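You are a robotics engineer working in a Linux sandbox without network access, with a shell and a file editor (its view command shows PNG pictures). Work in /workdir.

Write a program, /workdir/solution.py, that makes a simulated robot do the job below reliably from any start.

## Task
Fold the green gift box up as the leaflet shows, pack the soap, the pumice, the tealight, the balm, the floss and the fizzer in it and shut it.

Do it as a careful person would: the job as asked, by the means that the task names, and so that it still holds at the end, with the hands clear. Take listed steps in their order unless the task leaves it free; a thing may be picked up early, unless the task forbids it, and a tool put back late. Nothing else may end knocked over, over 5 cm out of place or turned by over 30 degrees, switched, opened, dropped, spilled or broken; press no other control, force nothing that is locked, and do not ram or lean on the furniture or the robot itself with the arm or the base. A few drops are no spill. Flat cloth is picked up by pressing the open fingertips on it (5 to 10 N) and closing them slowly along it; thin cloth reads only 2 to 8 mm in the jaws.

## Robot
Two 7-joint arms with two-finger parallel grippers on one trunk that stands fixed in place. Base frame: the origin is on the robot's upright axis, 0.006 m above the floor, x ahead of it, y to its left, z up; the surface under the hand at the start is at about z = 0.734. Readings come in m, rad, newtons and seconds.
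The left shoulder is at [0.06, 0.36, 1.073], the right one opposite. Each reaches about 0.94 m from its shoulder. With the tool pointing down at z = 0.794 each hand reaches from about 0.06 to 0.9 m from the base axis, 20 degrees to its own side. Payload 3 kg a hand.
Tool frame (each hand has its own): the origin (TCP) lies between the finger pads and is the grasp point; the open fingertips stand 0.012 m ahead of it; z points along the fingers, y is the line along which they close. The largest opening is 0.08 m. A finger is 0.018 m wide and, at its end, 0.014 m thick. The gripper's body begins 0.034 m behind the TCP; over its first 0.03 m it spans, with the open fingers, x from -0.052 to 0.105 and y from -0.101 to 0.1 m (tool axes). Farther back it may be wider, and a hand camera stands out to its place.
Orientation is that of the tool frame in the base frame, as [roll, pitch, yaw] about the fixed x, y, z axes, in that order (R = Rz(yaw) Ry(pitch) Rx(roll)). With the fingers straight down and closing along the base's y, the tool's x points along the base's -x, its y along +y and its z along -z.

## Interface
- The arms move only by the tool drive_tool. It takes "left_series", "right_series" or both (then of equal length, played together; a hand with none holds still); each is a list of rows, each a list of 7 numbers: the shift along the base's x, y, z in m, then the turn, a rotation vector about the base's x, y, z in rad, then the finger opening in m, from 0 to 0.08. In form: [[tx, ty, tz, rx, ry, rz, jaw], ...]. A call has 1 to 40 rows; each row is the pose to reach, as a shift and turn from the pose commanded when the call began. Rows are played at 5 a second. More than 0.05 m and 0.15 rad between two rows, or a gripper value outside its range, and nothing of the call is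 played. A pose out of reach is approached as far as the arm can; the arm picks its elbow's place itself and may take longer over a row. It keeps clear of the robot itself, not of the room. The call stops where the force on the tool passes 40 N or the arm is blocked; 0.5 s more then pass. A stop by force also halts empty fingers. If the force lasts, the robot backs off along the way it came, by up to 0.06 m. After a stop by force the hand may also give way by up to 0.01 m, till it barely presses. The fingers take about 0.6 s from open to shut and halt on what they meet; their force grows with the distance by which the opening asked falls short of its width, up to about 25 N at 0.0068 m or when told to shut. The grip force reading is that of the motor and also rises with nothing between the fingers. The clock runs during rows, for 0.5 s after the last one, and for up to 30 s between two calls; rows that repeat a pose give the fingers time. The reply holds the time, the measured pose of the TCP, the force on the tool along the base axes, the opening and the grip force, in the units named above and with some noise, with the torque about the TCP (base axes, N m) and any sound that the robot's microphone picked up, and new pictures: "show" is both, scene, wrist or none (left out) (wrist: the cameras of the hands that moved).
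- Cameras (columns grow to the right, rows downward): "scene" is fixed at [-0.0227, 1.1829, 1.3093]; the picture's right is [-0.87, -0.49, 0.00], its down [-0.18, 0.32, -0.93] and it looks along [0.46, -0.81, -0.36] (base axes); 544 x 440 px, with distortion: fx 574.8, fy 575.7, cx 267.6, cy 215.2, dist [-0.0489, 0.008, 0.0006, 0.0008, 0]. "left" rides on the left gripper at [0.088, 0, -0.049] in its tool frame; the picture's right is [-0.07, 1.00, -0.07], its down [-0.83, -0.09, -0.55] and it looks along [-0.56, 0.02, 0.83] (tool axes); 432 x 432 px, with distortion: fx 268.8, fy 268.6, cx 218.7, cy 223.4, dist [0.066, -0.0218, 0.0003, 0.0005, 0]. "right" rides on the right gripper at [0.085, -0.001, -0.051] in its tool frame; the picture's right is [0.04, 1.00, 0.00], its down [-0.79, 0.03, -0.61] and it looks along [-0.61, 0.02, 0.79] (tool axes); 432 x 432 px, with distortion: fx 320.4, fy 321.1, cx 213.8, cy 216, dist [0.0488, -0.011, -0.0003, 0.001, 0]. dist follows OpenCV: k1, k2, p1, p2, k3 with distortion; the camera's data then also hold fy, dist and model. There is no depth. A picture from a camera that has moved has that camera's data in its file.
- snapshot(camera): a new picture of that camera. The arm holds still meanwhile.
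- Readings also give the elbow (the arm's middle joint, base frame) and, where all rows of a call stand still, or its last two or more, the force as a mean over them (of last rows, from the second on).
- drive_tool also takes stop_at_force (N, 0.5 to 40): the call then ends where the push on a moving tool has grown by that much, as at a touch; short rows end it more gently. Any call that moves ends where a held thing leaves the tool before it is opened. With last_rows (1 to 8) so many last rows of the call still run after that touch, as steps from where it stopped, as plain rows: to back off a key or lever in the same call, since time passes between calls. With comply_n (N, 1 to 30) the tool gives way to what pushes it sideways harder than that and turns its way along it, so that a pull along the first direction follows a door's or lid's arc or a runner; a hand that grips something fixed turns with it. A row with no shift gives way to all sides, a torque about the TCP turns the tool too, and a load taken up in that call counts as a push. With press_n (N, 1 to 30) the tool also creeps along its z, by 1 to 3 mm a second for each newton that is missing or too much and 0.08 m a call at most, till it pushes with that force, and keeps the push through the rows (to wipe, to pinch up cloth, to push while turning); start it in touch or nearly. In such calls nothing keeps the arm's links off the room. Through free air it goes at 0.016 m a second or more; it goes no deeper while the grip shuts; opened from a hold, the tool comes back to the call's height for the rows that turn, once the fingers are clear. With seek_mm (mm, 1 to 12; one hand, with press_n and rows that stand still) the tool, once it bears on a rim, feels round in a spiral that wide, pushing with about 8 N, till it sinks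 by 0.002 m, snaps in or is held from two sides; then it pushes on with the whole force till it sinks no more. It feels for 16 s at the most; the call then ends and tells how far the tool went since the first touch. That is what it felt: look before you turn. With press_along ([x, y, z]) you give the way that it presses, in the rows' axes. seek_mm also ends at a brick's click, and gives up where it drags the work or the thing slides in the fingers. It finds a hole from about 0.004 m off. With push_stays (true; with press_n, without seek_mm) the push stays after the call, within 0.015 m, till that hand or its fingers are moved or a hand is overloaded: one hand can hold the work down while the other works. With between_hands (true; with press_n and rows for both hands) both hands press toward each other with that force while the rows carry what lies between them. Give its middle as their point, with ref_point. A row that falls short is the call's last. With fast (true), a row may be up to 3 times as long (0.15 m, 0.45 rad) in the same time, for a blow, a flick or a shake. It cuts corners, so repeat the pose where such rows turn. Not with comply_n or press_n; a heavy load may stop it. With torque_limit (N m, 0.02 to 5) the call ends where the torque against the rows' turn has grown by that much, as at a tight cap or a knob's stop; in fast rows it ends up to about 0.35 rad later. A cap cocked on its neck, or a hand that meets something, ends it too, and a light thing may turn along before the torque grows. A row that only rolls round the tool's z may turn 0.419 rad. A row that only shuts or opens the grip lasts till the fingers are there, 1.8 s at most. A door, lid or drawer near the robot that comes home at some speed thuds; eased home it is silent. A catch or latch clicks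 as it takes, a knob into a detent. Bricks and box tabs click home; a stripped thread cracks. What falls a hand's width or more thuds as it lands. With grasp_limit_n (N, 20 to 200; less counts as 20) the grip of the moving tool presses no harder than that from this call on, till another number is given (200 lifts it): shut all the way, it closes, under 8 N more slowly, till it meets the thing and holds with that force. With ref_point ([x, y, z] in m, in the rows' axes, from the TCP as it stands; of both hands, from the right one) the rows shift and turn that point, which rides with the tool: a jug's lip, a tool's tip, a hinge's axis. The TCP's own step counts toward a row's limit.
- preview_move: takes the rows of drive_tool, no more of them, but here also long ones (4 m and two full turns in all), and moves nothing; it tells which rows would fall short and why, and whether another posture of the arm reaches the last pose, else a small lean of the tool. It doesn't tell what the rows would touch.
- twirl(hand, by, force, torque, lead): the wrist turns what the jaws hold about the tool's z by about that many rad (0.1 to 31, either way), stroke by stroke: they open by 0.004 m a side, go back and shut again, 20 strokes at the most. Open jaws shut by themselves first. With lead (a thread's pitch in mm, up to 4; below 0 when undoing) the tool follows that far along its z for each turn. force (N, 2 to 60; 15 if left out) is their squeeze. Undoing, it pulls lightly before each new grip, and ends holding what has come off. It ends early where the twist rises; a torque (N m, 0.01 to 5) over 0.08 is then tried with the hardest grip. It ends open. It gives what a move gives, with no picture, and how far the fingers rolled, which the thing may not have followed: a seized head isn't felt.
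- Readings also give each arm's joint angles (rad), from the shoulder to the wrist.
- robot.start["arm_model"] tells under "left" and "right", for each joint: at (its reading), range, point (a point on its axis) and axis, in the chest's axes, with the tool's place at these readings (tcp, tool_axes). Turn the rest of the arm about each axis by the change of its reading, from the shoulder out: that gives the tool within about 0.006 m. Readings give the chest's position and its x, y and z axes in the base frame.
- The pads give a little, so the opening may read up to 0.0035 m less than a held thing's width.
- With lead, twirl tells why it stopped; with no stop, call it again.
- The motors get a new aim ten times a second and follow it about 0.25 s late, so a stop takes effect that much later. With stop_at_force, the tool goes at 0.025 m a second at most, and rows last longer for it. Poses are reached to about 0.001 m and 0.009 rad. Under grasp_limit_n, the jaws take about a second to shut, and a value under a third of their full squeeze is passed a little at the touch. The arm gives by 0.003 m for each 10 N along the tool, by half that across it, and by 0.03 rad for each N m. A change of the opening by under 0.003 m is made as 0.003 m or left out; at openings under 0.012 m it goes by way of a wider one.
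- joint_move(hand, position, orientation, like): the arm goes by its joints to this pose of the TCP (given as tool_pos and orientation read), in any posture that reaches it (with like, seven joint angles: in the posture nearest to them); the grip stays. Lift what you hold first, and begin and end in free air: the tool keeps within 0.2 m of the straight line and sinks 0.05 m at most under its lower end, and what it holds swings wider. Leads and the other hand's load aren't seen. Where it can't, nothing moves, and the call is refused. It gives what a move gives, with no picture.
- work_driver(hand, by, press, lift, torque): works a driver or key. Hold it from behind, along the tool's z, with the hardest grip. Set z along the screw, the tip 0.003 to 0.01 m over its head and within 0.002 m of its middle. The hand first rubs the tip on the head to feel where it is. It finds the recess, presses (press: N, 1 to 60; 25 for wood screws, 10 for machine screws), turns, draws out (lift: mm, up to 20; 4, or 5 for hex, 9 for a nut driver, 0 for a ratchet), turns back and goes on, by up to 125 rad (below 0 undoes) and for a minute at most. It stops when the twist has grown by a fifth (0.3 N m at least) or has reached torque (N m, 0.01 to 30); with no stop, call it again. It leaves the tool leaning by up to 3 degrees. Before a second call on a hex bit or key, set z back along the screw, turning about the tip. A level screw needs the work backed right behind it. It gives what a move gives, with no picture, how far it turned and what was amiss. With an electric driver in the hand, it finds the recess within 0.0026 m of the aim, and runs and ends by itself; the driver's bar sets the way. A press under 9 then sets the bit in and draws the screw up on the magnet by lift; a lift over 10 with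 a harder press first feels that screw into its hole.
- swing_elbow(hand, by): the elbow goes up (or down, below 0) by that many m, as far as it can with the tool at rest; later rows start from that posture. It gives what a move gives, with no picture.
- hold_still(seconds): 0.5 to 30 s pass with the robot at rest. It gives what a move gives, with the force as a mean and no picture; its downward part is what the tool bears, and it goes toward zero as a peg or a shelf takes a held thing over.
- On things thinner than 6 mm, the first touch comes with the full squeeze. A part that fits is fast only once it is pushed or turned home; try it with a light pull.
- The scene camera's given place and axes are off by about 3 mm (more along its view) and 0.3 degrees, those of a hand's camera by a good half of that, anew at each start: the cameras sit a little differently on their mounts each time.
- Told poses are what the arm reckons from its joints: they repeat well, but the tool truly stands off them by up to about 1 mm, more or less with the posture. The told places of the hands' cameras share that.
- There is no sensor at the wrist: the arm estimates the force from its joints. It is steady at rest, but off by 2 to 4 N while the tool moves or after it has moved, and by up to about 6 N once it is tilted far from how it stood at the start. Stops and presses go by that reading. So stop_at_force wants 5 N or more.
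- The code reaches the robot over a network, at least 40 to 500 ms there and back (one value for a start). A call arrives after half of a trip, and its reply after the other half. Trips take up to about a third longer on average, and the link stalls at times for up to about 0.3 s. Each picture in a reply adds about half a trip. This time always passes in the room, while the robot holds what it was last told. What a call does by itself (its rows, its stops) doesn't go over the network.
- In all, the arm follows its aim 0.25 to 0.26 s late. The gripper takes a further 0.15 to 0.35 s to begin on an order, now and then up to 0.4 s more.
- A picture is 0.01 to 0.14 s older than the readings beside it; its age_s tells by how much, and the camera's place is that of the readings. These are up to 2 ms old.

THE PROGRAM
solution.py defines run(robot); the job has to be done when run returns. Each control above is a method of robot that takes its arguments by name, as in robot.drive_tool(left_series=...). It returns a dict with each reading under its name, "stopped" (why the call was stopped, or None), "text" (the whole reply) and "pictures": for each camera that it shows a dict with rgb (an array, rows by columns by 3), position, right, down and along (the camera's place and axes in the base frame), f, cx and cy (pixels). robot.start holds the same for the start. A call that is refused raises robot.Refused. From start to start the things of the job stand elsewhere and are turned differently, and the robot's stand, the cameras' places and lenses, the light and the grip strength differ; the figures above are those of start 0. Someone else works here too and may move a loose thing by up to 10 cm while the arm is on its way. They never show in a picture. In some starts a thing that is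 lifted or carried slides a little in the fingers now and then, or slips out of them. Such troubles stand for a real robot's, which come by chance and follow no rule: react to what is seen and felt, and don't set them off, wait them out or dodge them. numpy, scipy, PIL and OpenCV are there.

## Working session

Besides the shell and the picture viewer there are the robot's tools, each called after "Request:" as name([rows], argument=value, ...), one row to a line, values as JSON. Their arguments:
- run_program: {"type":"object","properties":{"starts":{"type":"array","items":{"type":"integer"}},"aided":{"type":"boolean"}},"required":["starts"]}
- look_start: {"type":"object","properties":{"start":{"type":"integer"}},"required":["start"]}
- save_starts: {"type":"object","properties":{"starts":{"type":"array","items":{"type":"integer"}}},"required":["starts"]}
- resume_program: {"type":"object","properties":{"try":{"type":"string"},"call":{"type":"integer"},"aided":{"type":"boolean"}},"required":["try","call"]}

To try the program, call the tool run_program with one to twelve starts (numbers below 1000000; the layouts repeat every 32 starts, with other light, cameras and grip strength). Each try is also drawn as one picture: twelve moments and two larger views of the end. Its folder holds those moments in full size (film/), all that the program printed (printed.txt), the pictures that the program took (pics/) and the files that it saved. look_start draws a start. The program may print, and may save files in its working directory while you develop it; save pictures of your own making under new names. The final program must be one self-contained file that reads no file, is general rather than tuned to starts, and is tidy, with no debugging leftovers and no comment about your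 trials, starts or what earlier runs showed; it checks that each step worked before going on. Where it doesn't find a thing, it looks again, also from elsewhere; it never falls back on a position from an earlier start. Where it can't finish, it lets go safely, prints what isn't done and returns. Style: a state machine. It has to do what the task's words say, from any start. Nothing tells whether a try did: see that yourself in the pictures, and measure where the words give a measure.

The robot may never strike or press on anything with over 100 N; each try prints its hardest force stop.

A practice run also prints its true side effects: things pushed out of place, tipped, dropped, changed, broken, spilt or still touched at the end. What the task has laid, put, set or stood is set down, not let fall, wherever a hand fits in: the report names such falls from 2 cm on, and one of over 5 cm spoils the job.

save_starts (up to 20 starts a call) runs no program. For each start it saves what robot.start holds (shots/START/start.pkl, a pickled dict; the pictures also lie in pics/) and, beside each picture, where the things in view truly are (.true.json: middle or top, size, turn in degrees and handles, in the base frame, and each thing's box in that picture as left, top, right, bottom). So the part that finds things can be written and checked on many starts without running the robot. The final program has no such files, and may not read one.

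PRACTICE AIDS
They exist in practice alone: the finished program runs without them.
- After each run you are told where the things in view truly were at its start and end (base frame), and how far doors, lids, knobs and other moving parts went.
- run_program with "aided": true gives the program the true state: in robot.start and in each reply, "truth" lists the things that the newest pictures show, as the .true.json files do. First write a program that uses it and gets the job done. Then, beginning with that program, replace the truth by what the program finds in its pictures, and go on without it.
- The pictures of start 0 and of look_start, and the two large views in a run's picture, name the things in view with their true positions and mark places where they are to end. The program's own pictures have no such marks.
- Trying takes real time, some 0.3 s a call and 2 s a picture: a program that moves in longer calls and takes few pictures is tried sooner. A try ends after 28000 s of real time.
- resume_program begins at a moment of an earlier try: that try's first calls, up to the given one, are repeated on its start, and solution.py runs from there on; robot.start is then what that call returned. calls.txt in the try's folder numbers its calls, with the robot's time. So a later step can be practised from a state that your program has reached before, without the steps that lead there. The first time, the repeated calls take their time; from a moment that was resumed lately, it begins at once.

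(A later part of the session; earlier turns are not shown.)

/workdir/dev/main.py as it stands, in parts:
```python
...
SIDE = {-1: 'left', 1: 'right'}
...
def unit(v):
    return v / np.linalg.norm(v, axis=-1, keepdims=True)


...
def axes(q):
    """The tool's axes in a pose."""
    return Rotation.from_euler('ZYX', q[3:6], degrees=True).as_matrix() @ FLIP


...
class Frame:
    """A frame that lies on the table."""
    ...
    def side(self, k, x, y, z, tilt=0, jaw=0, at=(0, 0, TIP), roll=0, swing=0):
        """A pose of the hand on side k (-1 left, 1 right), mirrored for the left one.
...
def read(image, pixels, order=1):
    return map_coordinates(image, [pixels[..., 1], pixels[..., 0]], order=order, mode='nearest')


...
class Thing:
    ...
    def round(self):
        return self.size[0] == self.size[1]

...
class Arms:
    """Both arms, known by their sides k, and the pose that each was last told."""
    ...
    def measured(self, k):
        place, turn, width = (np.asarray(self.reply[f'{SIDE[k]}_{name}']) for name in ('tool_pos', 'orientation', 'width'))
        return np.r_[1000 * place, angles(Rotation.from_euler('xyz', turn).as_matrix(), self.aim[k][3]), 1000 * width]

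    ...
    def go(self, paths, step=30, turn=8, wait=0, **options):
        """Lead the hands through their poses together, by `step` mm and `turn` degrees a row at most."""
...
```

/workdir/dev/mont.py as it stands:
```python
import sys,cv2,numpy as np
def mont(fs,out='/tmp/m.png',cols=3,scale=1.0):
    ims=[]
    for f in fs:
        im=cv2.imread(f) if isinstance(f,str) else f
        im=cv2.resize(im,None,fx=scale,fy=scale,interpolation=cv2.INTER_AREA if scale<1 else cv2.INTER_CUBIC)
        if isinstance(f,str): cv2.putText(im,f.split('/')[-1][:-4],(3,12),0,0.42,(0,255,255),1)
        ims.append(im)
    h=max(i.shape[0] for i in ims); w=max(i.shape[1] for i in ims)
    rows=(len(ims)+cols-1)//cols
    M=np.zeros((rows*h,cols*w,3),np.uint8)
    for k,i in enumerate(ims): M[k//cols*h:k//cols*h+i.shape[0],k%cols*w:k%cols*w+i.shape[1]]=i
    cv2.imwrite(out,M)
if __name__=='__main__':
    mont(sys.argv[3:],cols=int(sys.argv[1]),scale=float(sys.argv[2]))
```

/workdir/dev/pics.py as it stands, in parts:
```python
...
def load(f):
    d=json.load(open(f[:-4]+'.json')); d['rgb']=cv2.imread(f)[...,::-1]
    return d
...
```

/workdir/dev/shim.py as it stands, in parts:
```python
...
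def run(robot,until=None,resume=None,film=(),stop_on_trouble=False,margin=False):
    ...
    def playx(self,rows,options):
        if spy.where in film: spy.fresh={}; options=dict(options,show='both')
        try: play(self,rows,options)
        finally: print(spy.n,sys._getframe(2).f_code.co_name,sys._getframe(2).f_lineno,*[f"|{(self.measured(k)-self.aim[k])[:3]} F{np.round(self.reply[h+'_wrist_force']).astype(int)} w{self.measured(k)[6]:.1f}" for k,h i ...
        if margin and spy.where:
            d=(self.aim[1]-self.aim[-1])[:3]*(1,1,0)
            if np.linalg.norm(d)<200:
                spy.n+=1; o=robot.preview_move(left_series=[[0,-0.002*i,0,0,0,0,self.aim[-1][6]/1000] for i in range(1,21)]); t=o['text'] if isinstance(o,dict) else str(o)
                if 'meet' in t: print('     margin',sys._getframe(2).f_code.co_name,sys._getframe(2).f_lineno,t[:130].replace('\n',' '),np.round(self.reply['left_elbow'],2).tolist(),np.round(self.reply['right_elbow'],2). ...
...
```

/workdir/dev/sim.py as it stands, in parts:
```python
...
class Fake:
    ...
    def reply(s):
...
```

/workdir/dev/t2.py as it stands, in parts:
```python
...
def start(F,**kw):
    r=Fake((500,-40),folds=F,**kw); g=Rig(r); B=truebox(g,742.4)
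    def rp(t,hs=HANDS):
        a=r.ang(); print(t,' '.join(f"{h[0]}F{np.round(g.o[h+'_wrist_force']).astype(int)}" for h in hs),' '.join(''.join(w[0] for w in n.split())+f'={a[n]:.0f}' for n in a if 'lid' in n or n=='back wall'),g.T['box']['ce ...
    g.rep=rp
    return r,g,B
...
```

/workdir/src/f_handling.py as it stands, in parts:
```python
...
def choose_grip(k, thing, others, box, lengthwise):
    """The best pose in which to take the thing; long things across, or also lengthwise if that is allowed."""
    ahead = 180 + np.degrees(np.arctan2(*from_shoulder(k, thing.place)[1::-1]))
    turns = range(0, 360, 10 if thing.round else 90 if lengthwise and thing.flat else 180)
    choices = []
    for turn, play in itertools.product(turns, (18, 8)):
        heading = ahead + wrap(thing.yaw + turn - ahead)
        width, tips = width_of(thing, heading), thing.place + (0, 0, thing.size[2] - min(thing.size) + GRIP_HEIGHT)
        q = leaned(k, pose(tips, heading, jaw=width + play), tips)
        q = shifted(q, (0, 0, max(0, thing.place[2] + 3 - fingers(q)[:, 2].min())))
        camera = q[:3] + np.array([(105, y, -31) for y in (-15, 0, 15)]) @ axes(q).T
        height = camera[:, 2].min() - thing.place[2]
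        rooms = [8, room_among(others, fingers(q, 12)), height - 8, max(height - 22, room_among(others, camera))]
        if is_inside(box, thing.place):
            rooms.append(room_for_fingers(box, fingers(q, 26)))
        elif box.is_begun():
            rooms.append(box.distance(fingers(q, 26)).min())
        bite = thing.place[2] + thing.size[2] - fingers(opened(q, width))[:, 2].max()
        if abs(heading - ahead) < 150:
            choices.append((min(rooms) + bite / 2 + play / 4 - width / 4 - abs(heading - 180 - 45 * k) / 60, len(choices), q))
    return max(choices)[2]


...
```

```bash
cd /workdir && dev/l 1 260; tail -15 runs/047_start2/detail.txt
```

```text
== 047_start2/
> find_box call 0 t 0
> feel_table call 13 t 13
  table 742.0 [0.742, 0.745] 394.5 -91.8 ['0.98', '0.97', '0.96', '0.90', '0.88', '0.72']
> raise_sides call 19 t 30
  box sup 0.52 err [-1.6 -1.2] -0.2 at [ 46. 170.] 1 
  saw pumi 0.99 e[-0.5 -2.3] 0 w-1 
  set_down  F 3 2 
> raise_sides call 33 t 53
  box sup 0.51 err [-1.6 -1.1] -0.2 at [ 46. 170.] 1 
  saw balm 0.90 e[-0.3 -1.1] w-1 
  set_down  F 2 2 
> raise_sides call 47 t 76
  box sup 0.50 err [-1.7 -1.4] -0.2 at [ 46. 170.] 1 
  saw soap 0.91 e[-0.8 -3. ] -0 w-1 
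  set_down  F 1 1 
> raise_sides call 61 t 98
  box sup 0.54 err [-1.4 -1.4] -0.2 at [ 46. 171.] 1 
  saw flos 0.77 e[-0.6 -0.7] -0 w-2 
  set_down  F 3 1 
> raise_sides call 75 t 122
  box sup 0.51 err [-1.4 -1.2] -0.2 at [ 46. 171.] 1 
  slide  F 9 14 
> raise_sides call 84 t 138
  box sup 0.41 err [-2.  -0.7] -0.0 at [-0. 25.] -0 
     margin raise_side 665 left hand would fall short: row 9, 10, 11, 12, 13, 14, 15, 16, 17, 18, 19, 20 (row 9: the arm would meet the other arm; short by 0 [0.31, 0.27, 1.26] [0.27, -0.26, 1.3]
     margin raise_side 665 left hand would fall short: row 9, 10, 11, 12, 13, 14, 15, 16, 17, 18, 19, 20 (row 9: the arm would meet the other arm; short by 0 [0.31, 0.27, 1.26] [0.27, -0.26, 1.3]
  raise_side -1 F 8 21 
> raise_sides call 99 t 171
   REACH 100 ['left hand out of reach, approached as far as the arm can: row 1 (row 1: joint 6, 7 at its end (1 is at the shoulder); short by 0.01 m and 0.0 rad)']
raise_sides: a pose is out of reach
  at 103 ls93 lfe-36 lbe-36 [0.422, -0.001, 0.744] -91.0 0
end 103 172 cpu 8
79 slide 639 |[-0.4  0.2  1. ] F[-1  0  0] w0.0 |[-0.   0.1  0.9] F[ 1 -1  0] w0.0 
80 slide 640 |[-0.5 -0.4 -0.4] F[0 0 0] w0.0 |[ 0.3 -0.6  0.2] F[ 0 -1  0] w0.0 
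81 slide 641 |[0.2 2.4 0.8] F[-2  8  3] w0.0 |[ 0.1 -3.   1.1] F[ -1 -10   3] w0.0 
82 slide 642 |[0.5 1.7 1. ] F[4 6 1] w0.0 |[ 0.7 -3.   0.9] F[  4 -13   5] w0.0 
83 slide 643 |[-0.8  0.2 -0.1] F[-1  0 -2] w0.0 |[-0.2 -0.2 -0.1] F[ 0 -1  1] w0.0 
84 slide 644 |[-0.3  0.1 -0.4] F[-2 -2 -1] w0.0 |[-0.4 -0.4  0.5] F[1 0 0] w0.0 
85 travel 607 |[ 0.2 -0.5  0.7] F[ 0  0 -3] w79.8 |[-0.5  0.3  0.6] F[ 1 -2  1] w79.9 
88 raise_side 662 |[-0.3  0.3 -0.4] F[-1 -1  0] w0.0 |[-0.  -0.   0.3] F[ 0 -1  1] w30.4 
89 raise_side 663 |[-0.7  0.1  0.2] F[-2  1  0] w0.0 |[ 0.3 -0.1  7.8] F[-6 -4 20] w30.7 
90 raise_side 664 |[-0.5  1.5  0.9] F[-4  4  1] w0.0 |[ 1.1 -0.4  8. ] F[-3 -3 18] w30.5 
92 raise_side 665 |[-0.1  1.1  3. ] F[-1  5  6] w0.0 |[ 1.6 -0.7  8. ] F[-1 -4 18] w30.5 
94 raise_side 665 |[0.  1.  2.9] F[0 4 6] w0.0 |[ 1.5 -0.9  8.1] F[-1 -4 18] w30.5 
96 raise_side 666 |[-0.8  0.1  0.2] F[-1  1 -1] w0.0 |[ 1.6 -0.8  8.1] F[-1 -4 18] w30.5 
98 raise_side 667 |[-1.3 -0.1 -1.3] F[-1  0  0] w0.0 |[-0.8 -0.4  0.2] F[-1  0  1] w30.4 
100 travel 607 |[0. 0. 0.] F[-1  0  0] w0.0 |[0. 0. 0.] F[ 1  0 -1] w30.4 
```

```bash
cd /workdir && python -c "
import pickle,numpy as np
s=pickle.load(open('shots/2/start.pkl','rb'))
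m=s['arm_model']
for h in ('left','right'):
    print(h,{k:v for k,v in m[h].items() if k!='joints'} if isinstance(m[h],dict) else m[h])
    for j in m[h].get('joints',[]): print(j)
"; tail -8 runs/047_start2/calls.txt | cut -c1-400
```

```text
left {'at': [0.21817, -0.23771, 0.12985, 2.45201, 0.03089, 0.92677, 0.31765], 'range': [[-2.86234, 2.86234], [-1.72788, 1.72788], [-2.86234, 2.86234], [0.10472, 3.03687], [-2.86234, 2.86234], [-0.57596, 3.12414], [-3.64774, 2.07694]], 'point': [[0.06, 0.36, 0.0], [0.06, 0.36, 0.0], [-0.0126, 0.3761, 0.3071], [0.0627, 0.3485, 0.3264], [0.3998, 0.2329, 0.1613], [0.3998, 0.2329, 0.1613], [0.4833, 0.2054, 0.0542]], 'axis': [[0.0, 0.0, -1.0], [0.2164, 0.9763, 0.0], [0.2299, -0.0509, -0.9719], [0.3374, 0.9409, 0.0305], [-0.7581, 0.2523, 0.6014], [0.32, 0.9474, 0.0058], [-0.0007, -0.0059, 1.0]], 'slides': [False, False, False, False, False, False, False], 'tcp': [0.4833, 0.206, -0.0458], 'tool_axes': [[-1.0, 0.0081, -0.0006], [0.0081, 1.0, 0.0059], [0.0007, 0.0059, -1.0]]}
right {'at': [0.2789, -0.17558, 0.09669, 2.4679, 0.02286, 0.84945, 0.36024], 'range': [[-2.86234, 2.86234], [-1.72788, 1.72788], [-2.86234, 2.86234], [0.10472, 3.03687], [-2.86234, 2.86234], [-0.57596, 3.12414], [-3.64774, 2.07694]], 'point': [[0.06, -0.36, 0.0], [0.06, -0.36, 0.0], [0.0069, -0.3752, 0.3111], [0.0825, -0.3453, 0.3255], [0.4026, -0.223, 0.1335], [0.4026, -0.223, 0.1335], [0.4849, -0.1921, 0.0265]], 'axis': [[0.0, 0.0, 1.0], [-0.2754, 0.9613, 0.0], [-0.1679, -0.0481, 0.9846], [-0.3655, 0.9306, -0.0169], [0.7024, 0.2639, -0.661], [-0.3515, 0.9362, 0.0002], [-0.0009, -0.0001, -1.0]], 'slides': [False, False, False, False, False, False, False], 'tcp': [0.4848, -0.1921, -0.0735], 'tool_axes': [[-1.0, 0.0011, 0.0009], [0.0011, 1.0, -0.0001], [-0.0009, -0.0001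, -1.0]]}
96 169.2 s drive_tool
97 169.3 s preview_move
98 170.9 s drive_tool
99 171.0 s preview_move
100 171.8 s drive_tool
101 171.9 s snapshot
102 172.1 s snapshot
103 172.3 s snapshot
```

```bash
cd /workdir && ls runs/047_start2/pics | tail -4 && python - <<'E'
import re
s=open('dev/shim.py').read()
s=s.replace("""w{self.measured(k)[6]:.1f}" for""","""w{self.measured(k)[6]:.1f} q{np.degrees(self.reply[h+'_joint angles']).round().astype(int).tolist()}" for""")
open('dev/shim.py','w').write(s)
E
python dev/mont.py 3 1 $(ls runs/047_start2/pics/*.png | tail -3)
```

```text
126_right.json
126_right.png
127_scene.json
127_scene.png
```

View /tmp/m.png

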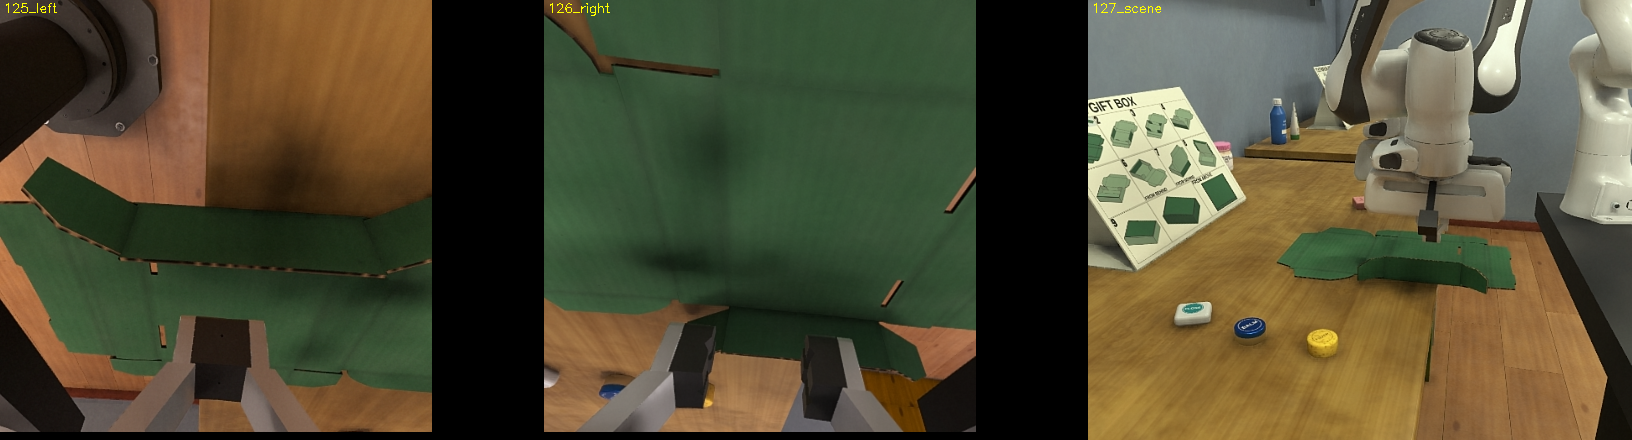

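```bash
cd /workdir && sed -i 's/if abs(heading - ahead) < 150:/if abs(heading - ahead - 45 * k) < 150:/; s/heading = ahead + wrap(thing.yaw + turn - ahead)$/heading = ahead + 45 * k + wrap(thing.yaw + turn - ahead - 45 * k)/' src/f_handling.py && grep -n "ahead" src/f_handling.py && dev/use "stop_on_trouble=True"
```

```text
40:    ahead = 180 + np.degrees(np.arctan2(*from_shoulder(k, thing.place)[1::-1]))
44:        heading = ahead + 45 * k + wrap(thing.yaw + turn - ahead - 45 * k)
56:        if abs(heading - ahead - 45 * k) < 150:
```

Request:
run_program(starts=[2], aided=true)

```text
start 2: the program ran to its end; ended at 172 s after 98 calls; force stops 0; side effects: gift hangs over the edge; picture: runs/048_start2/film.png
truly, at the start (base frame, m): green gift box middle [0.565, -0.05, 0.744], turned -91.0 degrees; soap middle [0.594, -0.245, 0.751], turned -68.0 degrees; green gift box inside top [0.567, -0.05, 0.745], turned -91.0 degrees; pumice middle [0.498, -0.224, 0.752], turned -56.0 degrees; tealight middle [0.531, -0.448, 0.751], turned 33.0 degrees; balm middle [0.578, 0.2, 0.752], turned -120.0 degrees; floss middle [0.712, 0.224, 0.751], turned -158.0 degrees; fizzer middle [0.531, 0.302, 0.752], turned -125.0 degrees; green gift box right front ear middle [0.479, -0.159, 0.744], turned to 0.0 degrees (shut 90.0, open 0.0); green gift box right side middle [0.563, -0.161, 0.744], turned to 0.0 degrees (shut 90.0, open 0.0); green gift box front wall middle [0.482, -0.049, 0.744], turned to -0.0 degrees (shut 90.0, open 0.0); green gift box wall top middle [0.459, -0.048, 0.744], turned to -0.0 degrees (shut 90.0, open 0.0); green gift box inner wall middle [0.437, -0.048, 0.744], turned to 0.0 degrees (shut 90.0, open 0.0);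 green gift box right back ear middle [0.645, -0.162, 0.744], turned to 0.0 degrees (shut 90.0, open 0.0); green gift box left front ear middle [0.482, 0.062, 0.744], turned to 0.0 degrees (shut 90.0, open 0.0); green gift box left side middle [0.567, 0.061, 0.744], turned to 0.0 degrees (shut 90.0, open 0.0)
truly, at the end (base frame, m): green gift box middle [0.422, -0.001, 0.744], turned -91.0 degrees; soap middle [0.585, -0.279, 0.751], turned -68.0 degrees; green gift box inside top [0.424, -0.001, 0.745], turned -91.0 degrees; balm middle [0.618, 0.284, 0.752], turned -120.0 degrees; floss middle [0.724, 0.265, 0.751], turned -157.0 degrees; fizzer middle [0.531, 0.302, 0.752], turned -125.0 degrees; green gift box left side middle [0.424, 0.089, 0.763], turned to 93.3 degrees (shut 90.0, open 0.0); green gift box left front ear middle [0.345, 0.105, 0.763], turned to -37.4 degrees (shut 90.0, open 0.0); green gift box back wall middle [0.506, -0.003, 0.744], turned to -0.0 degrees (shut 90.0, open 0.0); green gift box left back ear middle [0.503, 0.101, 0.763], turned to -37.4 degrees (shut 90.0, open 0.0); green gift box right side middle [0.42, -0.112, 0.744], turned to 0.0 degrees (shut 90.0, open 0.0); green gift box right back ear middle [0.502, -0.113, 0.744], turned to 0.0 degrees (shut 90.0, open 0.0); green gift box front wall middle [0.339, 0.001, 0.744], turned to -0.0 degrees (shut 90.0, open 0.0); green gift box lid middle [0.584, -0.005, 0.744], turned to 0.0 degrees (shut 90.0, open 0.0); green gift box wall top middle [0.317, 0.001, 0.744], turned to -0.0 degrees (shut 90.0, open 0.0); green gift box right front ear middle [0.336, -0.11, 0.744], turned to 0.0 degrees (shut 90.0, open 0.0)
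truly, parts that move: green gift box right front ear turns from 90 (shut) to 0 (open) degrees: 0 at the start, 0 to 0 on the way, 0 at the end; green gift box right side turns from 90 (shut) to 0 (open) degrees: 0 at the start, -0.1 to 0 on the way, 0 at the end; green gift box front wall turns from 90 (shut) to 0 (open) degrees: -0 at the start, -0 to -0 on the way, -0 at the end; green gift box wall top turns from 90 (shut) to 0 (open) degrees: -0 at the start, -0 to -0 on the way, -0 at the end; green gift box inner wall turns from 90 (shut) to 0 (open) degrees: 0 at the start, 0 to 0 on the way, 0 at the end; green gift box right back ear turns from 90 (shut) to 0 (open) degrees: 0 at the start, 0 to 0 on the way, 0 at the end; green gift box left front ear turns from 90 (shut) to 0 (open) degrees: 0 at the start, -68.1 to 0 on the way, -37.4 at the end; green gift box left side turns from 90 (shut) to 0 (open) degrees: 0 at the start, -0.1 to 157.1 on the way, 93.3 at the end
```

```bash
cd /workdir && dev/l 1 260 | tail -6; awk '{print}' runs/048_start2/detail.txt | sed -E 's/\|\[[^]]*\] F\[[^]]*\] w[0-9.-]* //g' | sed -n '1,14p;55,100p'
```

```text
  raise_side -1 F 6 23 
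> raise_sides call 94 t 170
   REACH 95 ['left hand out of reach, approached as far as the arm can: row 1 (row 1: joint 6, 7 at its end (1 is at the shoulder); short by 0.01 m and 0.017 rad)']
raise_sides: a pose is out of reach
  at 98 ls93 lfe-37 lbe-37 [0.422, -0.001, 0.744] -91.0 0
end 98 171 cpu 8
1 survey 1126 q[12, -17, 7, 137, 2, 59, 18] q[16, -15, 5, 136, 2, 59, 20] 
2 survey 1129 q[0, -24, -11, 140, -9, 79, -10] q[1, -23, -14, 140, -6, 78, -3] 
5 survey 1129 q[1, 22, -10, 87, -1, 87, -12] q[2, 23, -13, 85, 4, 87, -6] 
8 survey 1129 q[17, 27, 1, 78, 2, 90, 14] q[18, 27, -3, 79, 7, 87, 20] 
11 survey 1129 q[18, 8, 3, 109, 8, 93, 15] q[19, 7, 0, 111, 12, 90, 22] 
14 travel 607 q[18, 15, 5, 159, -11, 6, -58] q[23, 14, 2, 161, -6, 5, -57] 
15 probe 1025 q[20, 19, 3, 158, -13, 4, -57] q[24, 18, 0, 160, -7, 2, -56] 
16 probe 1025 q[21, 20, 1, 157, -13, 2, -56] q[25, 20, 0, 160, -7, 1, -56] 
17 travel 607 q[20, 13, 4, 162, -10, 5, -58] q[24, 13, 2, 164, -8, 4, -54] 
18 probe 1025 q[23, 17, 1, 161, -11, 2, -57] q[26, 17, 0, 162, -9, 1, -53] 
19 probe 1025 q[24, 21, 0, 160, -12, 0, -56] q[27, 20, -1, 162, -9, -2, -53] 
20 travel 607 q[17, 22, 13, 107, -6, 51, -59] q[14, 15, 6, 119, -2, 47, -67] 
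23 travel 607 q[-5, 2, 1, 136, 0, 42, -96] q[25, 12, 5, 134, -26, 47, -41] 
25 travel 607 q[-5, 2, 1, 136, 0, 42, -96] q[13, 15, 4, 145, -2, 20, -106] 
81 slide 641 q[17, 40, 10, 114, -14, 28, -55] q[12, 34, 5, 124, -7, 22, -65] 
82 slide 642 q[19, 26, 8, 144, -17, 11, -48] q[25, 25, 3, 146, -10, 10, -51] 
83 slide 643 q[18, 25, 8, 144, -18, 11, -49] q[24, 24, 4, 146, -10, 9, -52] 
84 slide 644 q[12, 15, 14, 147, -12, 19, -54] q[20, 13, 8, 149, -6, 17, -55] 
85 travel 607 q[11, -1, 20, 139, 0, 41, -61] q[19, -2, 12, 141, 1, 41, -58] 
88 raise_side 662 q[10, 23, 20, 149, 103, 19, -165] q[21, 30, 17, 137, 16, 7, -69] 
89 raise_side 663 q[10, 25, 19, 148, 105, 19, -168] q[21, 31, 17, 137, 15, 6, -69] 
90 raise_side 664 q[-15, 51, 60, 125, 113, -32, -182] q[20, 31, 17, 137, 15, 6, -69] 
91 raise_side 665 q[10, 43, 35, 115, 143, -28, -203] q[20, 31, 17, 137, 15, 6, -69] 
92 raise_side 665 q[10, 43, 35, 115, 143, -28, -203] q[20, 31, 17, 137, 15, 6, -69] 
93 raise_side 666 q[-1, 40, 46, 119, 138, -33, -200] q[20, 31, 17, 137, 15, 6, -69] 
94 raise_side 667 q[-2, 34, 44, 120, 148, -33, -209] q[19, 21, 19, 140, 16, 12, -68] 
95 travel 607 q[-2, 34, 44, 120, 148, -33, -209] q[19, 18, 19, 140, 17, 15, -67] 
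```

```bash
cd /workdir && cat > dev/kin.py <<'E'
from main import *
import pickle
np.set_printoptions(precision=2,suppress=True,linewidth=200)
def rot(a,t):
    K=np.array([[0,-a[2],a[1]],[a[2],0,-a[0]],[-a[1],a[0],0]]); return np.eye(3)+np.sin(t)*K+(1-np.cos(t))*K@K
class Kin:
    def __init__(s,start,h):
        m=start['arm_model'][h]; s.q0=np.array(m['at']); s.lim=np.array(m['range']); c=np.array(start['chest position'])
        s.P=np.array(m['point'])+c; s.A=unit(np.array(m['axis'])); s.tcp=np.array(m['tcp'])+c; s.R=np.array(m['tool_axes']).T
    def fk(s,q):
        R=np.eye(3); t=np.zeros(3); P=[];A=[]
        for i in range(7):
            P.append(R@s.P[i]+t); A.append(R@s.A[i]); r=rot(s.A[i],q[i]-s.q0[i]); t=t+R@(s.P[i]-r@s.P[i]); R=R@r
        p=R@s.tcp+t; P=np.array(P);A=np.array(A)
        return p,R@s.R,np.r_[np.cross(A,p-P).T,A.T],P,A
E
cat > solution.py <<'E'
import sys; sys.path.insert(0,'/workdir/dev')
from main import *
import pickle
def run(robot):
    arms=Arms(robot); L=[]
    play=Arms.play
    def rec(tag): L.append((tag,{k:np.array(arms.reply[h+'_joint angles']) for k,h in SIDE.items()},dict(arms.aim),arms.reply['time'],arms.reply['text']))
    def one(self,rows,options):
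        for r in rows:
            try: play(self,[r],options)
            except Trouble as t: pass
            rec('row')
    Arms.play=one
    rec('start')
    for k,x in ((-1,419),(1,345)):
        b=Frame((x,0,800),-90)
        arms.go({-k:b.side(-k,400,150,200)})
        arms.go({k:b.side(k,110,50,150)})
        arms.go({k:b.side(k,146,-52,40,30)},20)
        arms.go({k:b.side(k,146,-52,0,30)},5)
        arms.go({k:[b.side(k,80,-10,25,25),b.side(k,65,-10,12,8)]},5,4)
        arms.go({k:b.side(k,110,50,150)})
        q=b.side(k,146,-52,40,30)
        try:
            arms.reply=robot.joint_move(hand=SIDE[k],position=(q[:3]/1000).tolist(),orientation=Rotation.from_matrix(axes(q)).as_euler('xyz').tolist(),like=np.radians([0,30,30,155,0,-20,-60]).tolist())
            arms.aim[k]=q; rec('joint')
        except robot.Refused as e: print(e)
        arms.go({k:b.side(k,146,-52,0,30)},5)
        arms.go({k:[b.side(k,80,-10,25,25),b.side(k,65,-10,12,8)]},5,4)
        arms.go({k:b.side(k,110,50,150)})
        for by in (-0.05,0.1,-0.03):
            try: arms.reply=robot.swing_elbow(hand=SIDE[k],by=by); rec('swing')
            except robot.Refused as e: print(e)
        arms.go({k:b.side(k,150,100,150)},5)
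    pickle.dump(L,open('ik.pkl','wb'))
E
```

```text
(no output)
```

Request:
run_program(starts=[2], aided=true)

```text
start 2: the program ran to its end; ended at 234 s after 269 calls; force stops 0; side effects: none; picture: runs/049_start2/film.png
truly, at the start (base frame, m): green gift box middle [0.565, -0.05, 0.744], turned -91.0 degrees; soap middle [0.594, -0.245, 0.751], turned -68.0 degrees; green gift box inside top [0.567, -0.05, 0.745], turned -91.0 degrees; pumice middle [0.498, -0.224, 0.752], turned -56.0 degrees; tealight middle [0.531, -0.448, 0.751], turned 33.0 degrees; balm middle [0.578, 0.2, 0.752], turned -120.0 degrees; floss middle [0.712, 0.224, 0.751], turned -158.0 degrees; fizzer middle [0.531, 0.302, 0.752], turned -125.0 degrees; green gift box right front ear middle [0.479, -0.159, 0.744], turned to 0.0 degrees (shut 90.0, open 0.0); green gift box right side middle [0.563, -0.161, 0.744], turned to 0.0 degrees (shut 90.0, open 0.0); green gift box front wall middle [0.482, -0.049, 0.744], turned to -0.0 degrees (shut 90.0, open 0.0); green gift box wall top middle [0.459, -0.048, 0.744], turned to -0.0 degrees (shut 90.0, open 0.0); green gift box inner wall middle [0.437, -0.048, 0.744], turned to 0.0 degrees (shut 90.0, open 0.0); green gift box right back ear middle [0.645, -0.162, 0.744], turned to 0.0 degrees (shut 90.0, open 0.0); green gift box left front ear middle [0.482, 0.062, 0.744], turned to 0.0 degrees (shut 90.0, open 0.0); green gift box left side middle [0.567, 0.061, 0.744], turned to 0.0 degrees (shut 90.0, open 0.0)
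truly, at the end (base frame, m): green gift box middle [0.565, -0.05, 0.744], turned -91.0 degrees; soap middle [0.594, -0.245, 0.751], turned -68.0 degrees; green gift box inside top [0.567, -0.05, 0.745], turned -91.0 degrees; pumice middle [0.498, -0.224, 0.752], turned -56.0 degrees; tealight middle [0.531, -0.448, 0.751], turned 33.0 degrees; balm middle [0.578, 0.2, 0.752], turned -120.0 degrees; floss middle [0.712, 0.224, 0.751], turned -158.0 degrees; fizzer middle [0.531, 0.302, 0.752], turned -125.0 degrees; green gift box right front ear middle [0.479, -0.159, 0.744], turned to 0.0 degrees (shut 90.0, open 0.0); green gift box inner wall middle [0.437, -0.048, 0.744], turned to 0.0 degrees (shut 90.0, open 0.0); green gift box wall top middle [0.459, -0.048, 0.744], turned to -0.0 degrees (shut 90.0, open 0.0); green gift box front wall middle [0.482, -0.049, 0.744], turned to -0.0 degrees (shut 90.0, open 0.0); green gift box right side middle [0.563, -0.161, 0.744], turned to 0.0 degrees (shut 90.0, open 0.0); green gift box right back ear middle [0.645, -0.162, 0.744], turned to 0.0 degrees (shut 90.0, open 0.0); green gift box left front ear middle [0.482, 0.062, 0.744], turned to 0.0 degrees (shut 90.0, open 0.0); green gift box back wall middle [0.648, -0.051, 0.744], turned to -0.0 degrees (shut 90.0, open 0.0)
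truly, parts that move: green gift box right front ear turns from 90 (shut) to 0 (open) degrees: 0 at the start, 0 to 0 on the way, 0 at the end; green gift box right side turns from 90 (shut) to 0 (open) degrees: 0 at the start, 0 to 0 on the way, 0 at the end; green gift box front wall turns from 90 (shut) to 0 (open) degrees: -0 at the start, -0 to -0 on the way, -0 at the end; green gift box wall top turns from 90 (shut) to 0 (open) degrees: -0 at the start, -0 to -0 on the way, -0 at the end; green gift box inner wall turns from 90 (shut) to 0 (open) degrees: 0 at the start, 0 to 0 on the way, 0 at the end; green gift box right back ear turns from 90 (shut) to 0 (open) degrees: 0 at the start, 0 to 0 on the way, 0 at the end; green gift box left front ear turns from 90 (shut) to 0 (open) degrees: 0 at the start, 0 to 0 on the way, 0 at the end; green gift box left side turns from 90 (shut) to 0 (open) degrees: 0 at the start, 0 to 0 on the way, 0 at the end
it found no way there; nothing moved
```

```bash
cd /workdir/dev && cat > k1.py <<'E'
from kin import *
st=pickle.load(open('../shots/2/start.pkl','rb')); K={k:Kin(st,h) for k,h in SIDE.items()}
L=pickle.load(open('../runs/049_start2/ik.pkl','rb'))
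for i in range(1,len(L)):
    tag,q,aim,t,text=L[i]; q0=L[i-1][1]
    for k in SIDE:
        dq=q[k]-q0[k]
        if np.abs(dq).max()<.004: continue
        J=K[k].fk((q[k]+q0[k])/2)[2]; n=np.linalg.svd(J)[2][-1]; n*=np.sign(n[2]-n[0])
        if i%4==0 or tag!='row' or 'reach' in text or abs(np.degrees(dq@n))>4 or 7<i<17: print(i,tag[0],k,aim[k][:5].round().astype(int),np.degrees(q[k]).round().astype(int),f'null {np.degrees(dq@n):.1f} of {np.degrees(np.linalg.norm(dq)):.1f} dt {t-L[i-1][3]:.1f}',text[text.find('(row'):][:60] if 'reach' in text else '')
E
python k1.py
```

```text
4 r 1 [ 513 -261 1004  210    0] [ 14  -9  -2 140  -1  49 -17] null 0.0 of 9.5 dt 0.8 
8 r 1 [ 541 -331 1008  240    0] [ 12  -7  -9 136  -1  50 -56] null 0.1 of 10.2 dt 0.8 
9 r 1 [ 548 -348 1009  247    0] [ 12  -6 -10 135  -1  51 -65] null 0.1 of 9.7 dt 0.8 
10 r 1 [ 555 -365 1010  255    0] [ 11  -5 -12 134  -1  51 -75] null 0.0 of 9.8 dt 0.9 
11 r 1 [ 562 -383 1011  262    0] [ 11  -4 -13 132  -1  51 -84] null 0.1 of 9.8 dt 0.8 
12 r 1 [ 569 -400 1012  270    0] [ 10  -2 -14 131  -1  52 -94] null 0.0 of 10.2 dt 0.9 
13 r -1 [ 482  198 1022  172    0] [ 14 -13   7 141   2  52  12] null 0.1 of 6.6 dt 1.4 
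14 r -1 [ 481  190 1016  165    0] [ 15 -12   7 141   1  51   6] null -0.0 of 6.4 dt 0.9 
15 r -1 [ 480  182 1011  157    0] [ 16 -11   7 141   1  51  -1] null 0.0 of 6.8 dt 0.7 
16 r -1 [ 479  174 1005  150    0] [ 17 -10   7 141   1  50  -7] null 0.1 of 6.5 dt 0.9 
20 r -1 [474 142 984 120   0] [ 21  -7   7 140   1  46 -33] null 0.1 of 6.6 dt 0.8 
24 r -1 [469 110 962  90   0] [ 23  -3   8 139   0  43 -59] null 0.1 of 6.6 dt 0.8 
28 r -1 [418 131 906  90  15] [ 27  -5   5 155  32  25 -86] null -0.1 of 14.2 dt 0.8 
32 r -1 [367 152 850  90  30] [  32   -1    1  160   83   25 -135] null -0.0 of 15.9 dt 0.8 
36 r -1 [367 152 830  90  30] [  31    4    2  158   88   25 -141] null 0.1 of 2.2 dt 0.8 
40 r -1 [367 152 810  90  30] [  31    8    2  156   94   25 -147] null 0.0 of 2.1 dt 0.8 
44 r -1 [377 136 816  90  29] [  32    9    3  154   91   23 -143] null -0.0 of 1.1 dt 0.9 
48 r -1 [387 121 822  90  28] [  34    9    3  152   86   21 -136] null 0.0 of 2.7 dt 0.8 
52 r -1 [397 105 828  90  26] [  35   10    4  150   82   20 -130] null 0.0 of 2.8 dt 0.8 
56 r -1 [407  89 834  90  25] [  36   10    4  148   77   19 -124] null 0.1 of 1.5 dt 0.8 
60 r -1 [409  74 829  90  15] [ 43  12  -1 148  49  14 -95] null 0.5 of 15.5 dt 0.8 
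64 r -1 [429  81 870  90   5] [ 54   7 -16 147  15  24 -66] null 0.2 of 10.2 dt 0.8 
68 r -1 [469 110 962  90   0] [ 50  -3 -19 140  -1  43 -58] null 0.3 of 6.1 dt 0.8 
72 r -1 [458 114 946  90   3] [ 50  -3 -19 143   3  38 -61] null 0.0 of 2.4 dt 0.8 
76 r -1 [448 119 930  90   6] [ 51  -3 -20 147   8  33 -66] null 0.0 of 3.3 dt 0.9 
80 r -1 [437 123 914  90   9] [ 51  -3 -20 151  15  28 -72] null 0.1 of 2.2 dt 0.8 
84 r -1 [426 128 898  90  13] [ 52  -3 -21 153  25  24 -81] null 0.0 of 4.2 dt 0.8 
88 r -1 [415 132 882  90  16] [ 54  -1 -21 155  37  21 -91] null 0.1 of 3.7 dt 0.8 
92 r -1 [405 137 866  90  19] [  54    1  -20  156   53   20 -105] null 0.1 of 6.0 dt 0.8 
96 r -1 [394 141 850  90  22] [  54    3  -19  156   67   20 -118] null 0.1 of 3.9 dt 0.9 
100 r -1 [383 145 834  90  25] [  53    5  -18  156   81   22 -132] null 0.1 of 5.2 dt 0.8 
104 r -1 [372 150 818  90  28] [  52    7  -18  156   91   25 -143] null -0.0 of 3.1 dt 0.8 
107 r -1 [369 148 812  90  30] [  56    9  -22  156   95   27 -146] null -5.7 of 6.1 dt 0.8 
108 r -1 [372 144 813  90  29] [  56    9  -21  155   94   27 -145] null 0.2 of 1.2 dt 0.9 
112 r -1 [382 128 819  90  28] [  57    9  -20  153   90   25 -139] null 0.1 of 2.5 dt 0.8 
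116 r -1 [392 113 825  90  27] [  57   10  -20  151   87   24 -134] null 0.1 of 1.9 dt 0.8 
120 r -1 [402  97 831  90  26] [  58   11  -19  149   83   23 -128] null 0.1 of 2.8 dt 0.8 
124 r -1 [409  81 833  90  22] [  60   12  -19  147   74   21 -118] null 0.3 of 8.1 dt 0.8 
128 r -1 [409  67 824  90   8] [ 71  16 -26 146  43  19 -85] null 0.4 of 12.2 dt 0.8 
132 r -1 [449  96 916  90   3] [ 75   1 -41 144   6  34 -61] null 0.4 of 10.3 dt 0.8 
135 s -1 [469 110 962  90   0] [118 -31 -85 137 -40  53 -30] null -83.1 of 83.1 dt 2.0 
136 s -1 [469 110 962  90   0] [ 87  -5 -56 140  -5  43 -55] null 66.4 of 66.4 dt 1.8 ]
137 s -1 [469 110 962  90   0] [116 -25 -85 138 -33  50 -35] null -57.2 of 57.2 dt 1.7 
140 r -1 [481 119 962  90   0] [117 -25 -86 137 -33  50 -36] null 0.0 of 0.9 dt 0.8 
144 r -1 [496 132 962  90   0] [118 -26 -89 135 -34  51 -38] null 0.1 of 1.0 dt 0.9 
148 r -1 [511 144 962  90   0] [118 -26 -91 134 -35  51 -40] null 0.0 of 1.1 dt 0.8 
152 r -1 [514 206 973  90   0] [103 -28 -82 137 -36  53 -45] null 0.7 of 10.0 dt 0.8 
156 r -1 [503 317 995  90   0] [ 81 -39 -72 141 -43  61 -52] null -1.2 of 6.4 dt 1.6 
160 r 1 [ 554 -376 1008  270    0] [ 11  -5 -13 134  -1  50 -91] null 0.1 of 5.7 dt 0.8 
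164 r 1 [ 496 -279  991  270    0] [ 16 -12  -5 144  -2  47 -78] null 0.0 of 4.9 dt 0.8 
168 r 1 [ 438 -182  974  270    0] [ 22 -14   3 150   1  44 -65] null -0.0 of 4.6 dt 0.9 
172 r 1 [ 382 -115  948  270    4] [ 29 -14   8 155   8  37 -60] null 0.0 of 10.0 dt 0.8 
176 r 1 [ 331 -136  892  270   19] [ 45 -14  -4 169  46  18 -92] null -0.1 of 20.1 dt 0.9 
180 r 1 [ 293 -152  845  270   30] [  58   -7  -15  169   97   20 -142] null 0.1 of 3.4 dt 0.8 
184 r 1 [ 293 -152  825  270   30] [  57   -1  -15  166  105   22 -150] null 0.1 of 2.7 dt 0.8 
188 r 1 [ 295 -148  812  270   30] [  57    3  -14  164  109   24 -154] null 0.1 of 1.3 dt 0.8 
192 r 1 [ 305 -132  818  270   29] [  58    3  -13  162  106   22 -149] null 0.1 of 1.2 dt 0.8 
196 r 1 [ 315 -117  824  270   27] [  58    4  -12  160  102   20 -142] null 0.0 of 2.0 dt 0.8 
200 r 1 [ 325 -101  830  270   26] [  59    4  -11  158   97   18 -137] null 0.1 of 1.8 dt 0.8 
204 r 1 [335 -85 836 270  25] [  60    5  -10  156   91   17 -129] null 0.1 of 2.9 dt 0.8 
208 r 1 [335 -70 826 270  11] [ 66   8 -13 156  53  11 -89] null 0.6 of 17.4 dt 0.9 
212 r 1 [365 -88 893 270   4] [ 68  -5 -28 156   1  25 -51] null 0.2 of 12.7 dt 0.8 
213 r 1 [375 -96 916 270   3] [ 70  -9 -32 155  -5  31 -47] null -6.0 of 10.9 dt 0.9 
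216 j 1 [ 293 -152  850  270   30] [ -68   32  104  175   59   -8 -116] null 130.0 of 226.2 dt 4.8 
218 r 1 [ 293 -152  840  270   30] [ -61   37   97  173   65  -13 -124] null -11.4 of 12.4 dt 0.8 
220 r 1 [ 293 -152  830  270   30] [ -57   41   91  173   61  -17 -124] null 0.2 of 4.4 dt 0.8 
224 r 1 [ 293 -152  810  270   30] [ -52   48   81  172   55  -24 -124] null -0.3 of 3.6 dt 0.9 
228 r 1 [ 303 -136  816  270   29] [ -48   44   83  169   58  -21 -122] null -0.2 of 2.5 dt 0.8 
232 r 1 [ 313 -121  822  270   28] [ -44   38   83  166   61  -17 -120] null -0.2 of 2.7 dt 0.9 
236 r 1 [ 323 -105  828  270   26] [ -40   32   83  163   64  -12 -118] null 0.2 of 1.6 dt 0.9 
240 r 1 [333 -89 834 270  25] [ -35   24   80  160   65   -5 -115] null 0.1 of 2.3 dt 0.8 
244 r 1 [335 -74 829 270  15] [  1   9  48 159  42   5 -84] null -0.8 of 25.5 dt 0.9 
248 r 1 [355 -81 870 270   5] [ 20  -1  24 157  13  20 -58] null -0.0 of 7.3 dt 0.8 
252 r 1 [ 395 -110  962  270    0] [ 17 -13  20 151   7  42 -59] null -0.0 of 6.4 dt 0.8 
253 s 1 [ 395 -110  962  270    0] [-32 -33  70 148  41  52 -84] null 84.0 of 84.1 dt 2.0 
254 s 1 [ 395 -110  962  270    0] [ 13 -14  24 151   9  42 -60] null -78.4 of 78.4 dt 1.8 ]
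255 s 1 [ 395 -110  962  270    0] [-25 -26  63 149  32  48 -78] null 63.7 of 63.7 dt 1.8 
256 r 1 [ 399 -113  962  270    0] [-26 -26  63 149  32  48 -78] null -0.2 of 1.1 dt 0.9 
260 r 1 [ 414 -125  962  270    0] [-28 -24  63 148  30  47 -79] null -0.2 of 1.2 dt 0.8 
264 r 1 [ 430 -138  962  270    0] [-32 -22  64 147  28  47 -80] null -0.1 of 1.2 dt 0.9 
268 r 1 [ 445 -150  962  270    0] [-34 -20  64 146  26  46 -81] null -0.2 of 1.0 dt 0.8 
```

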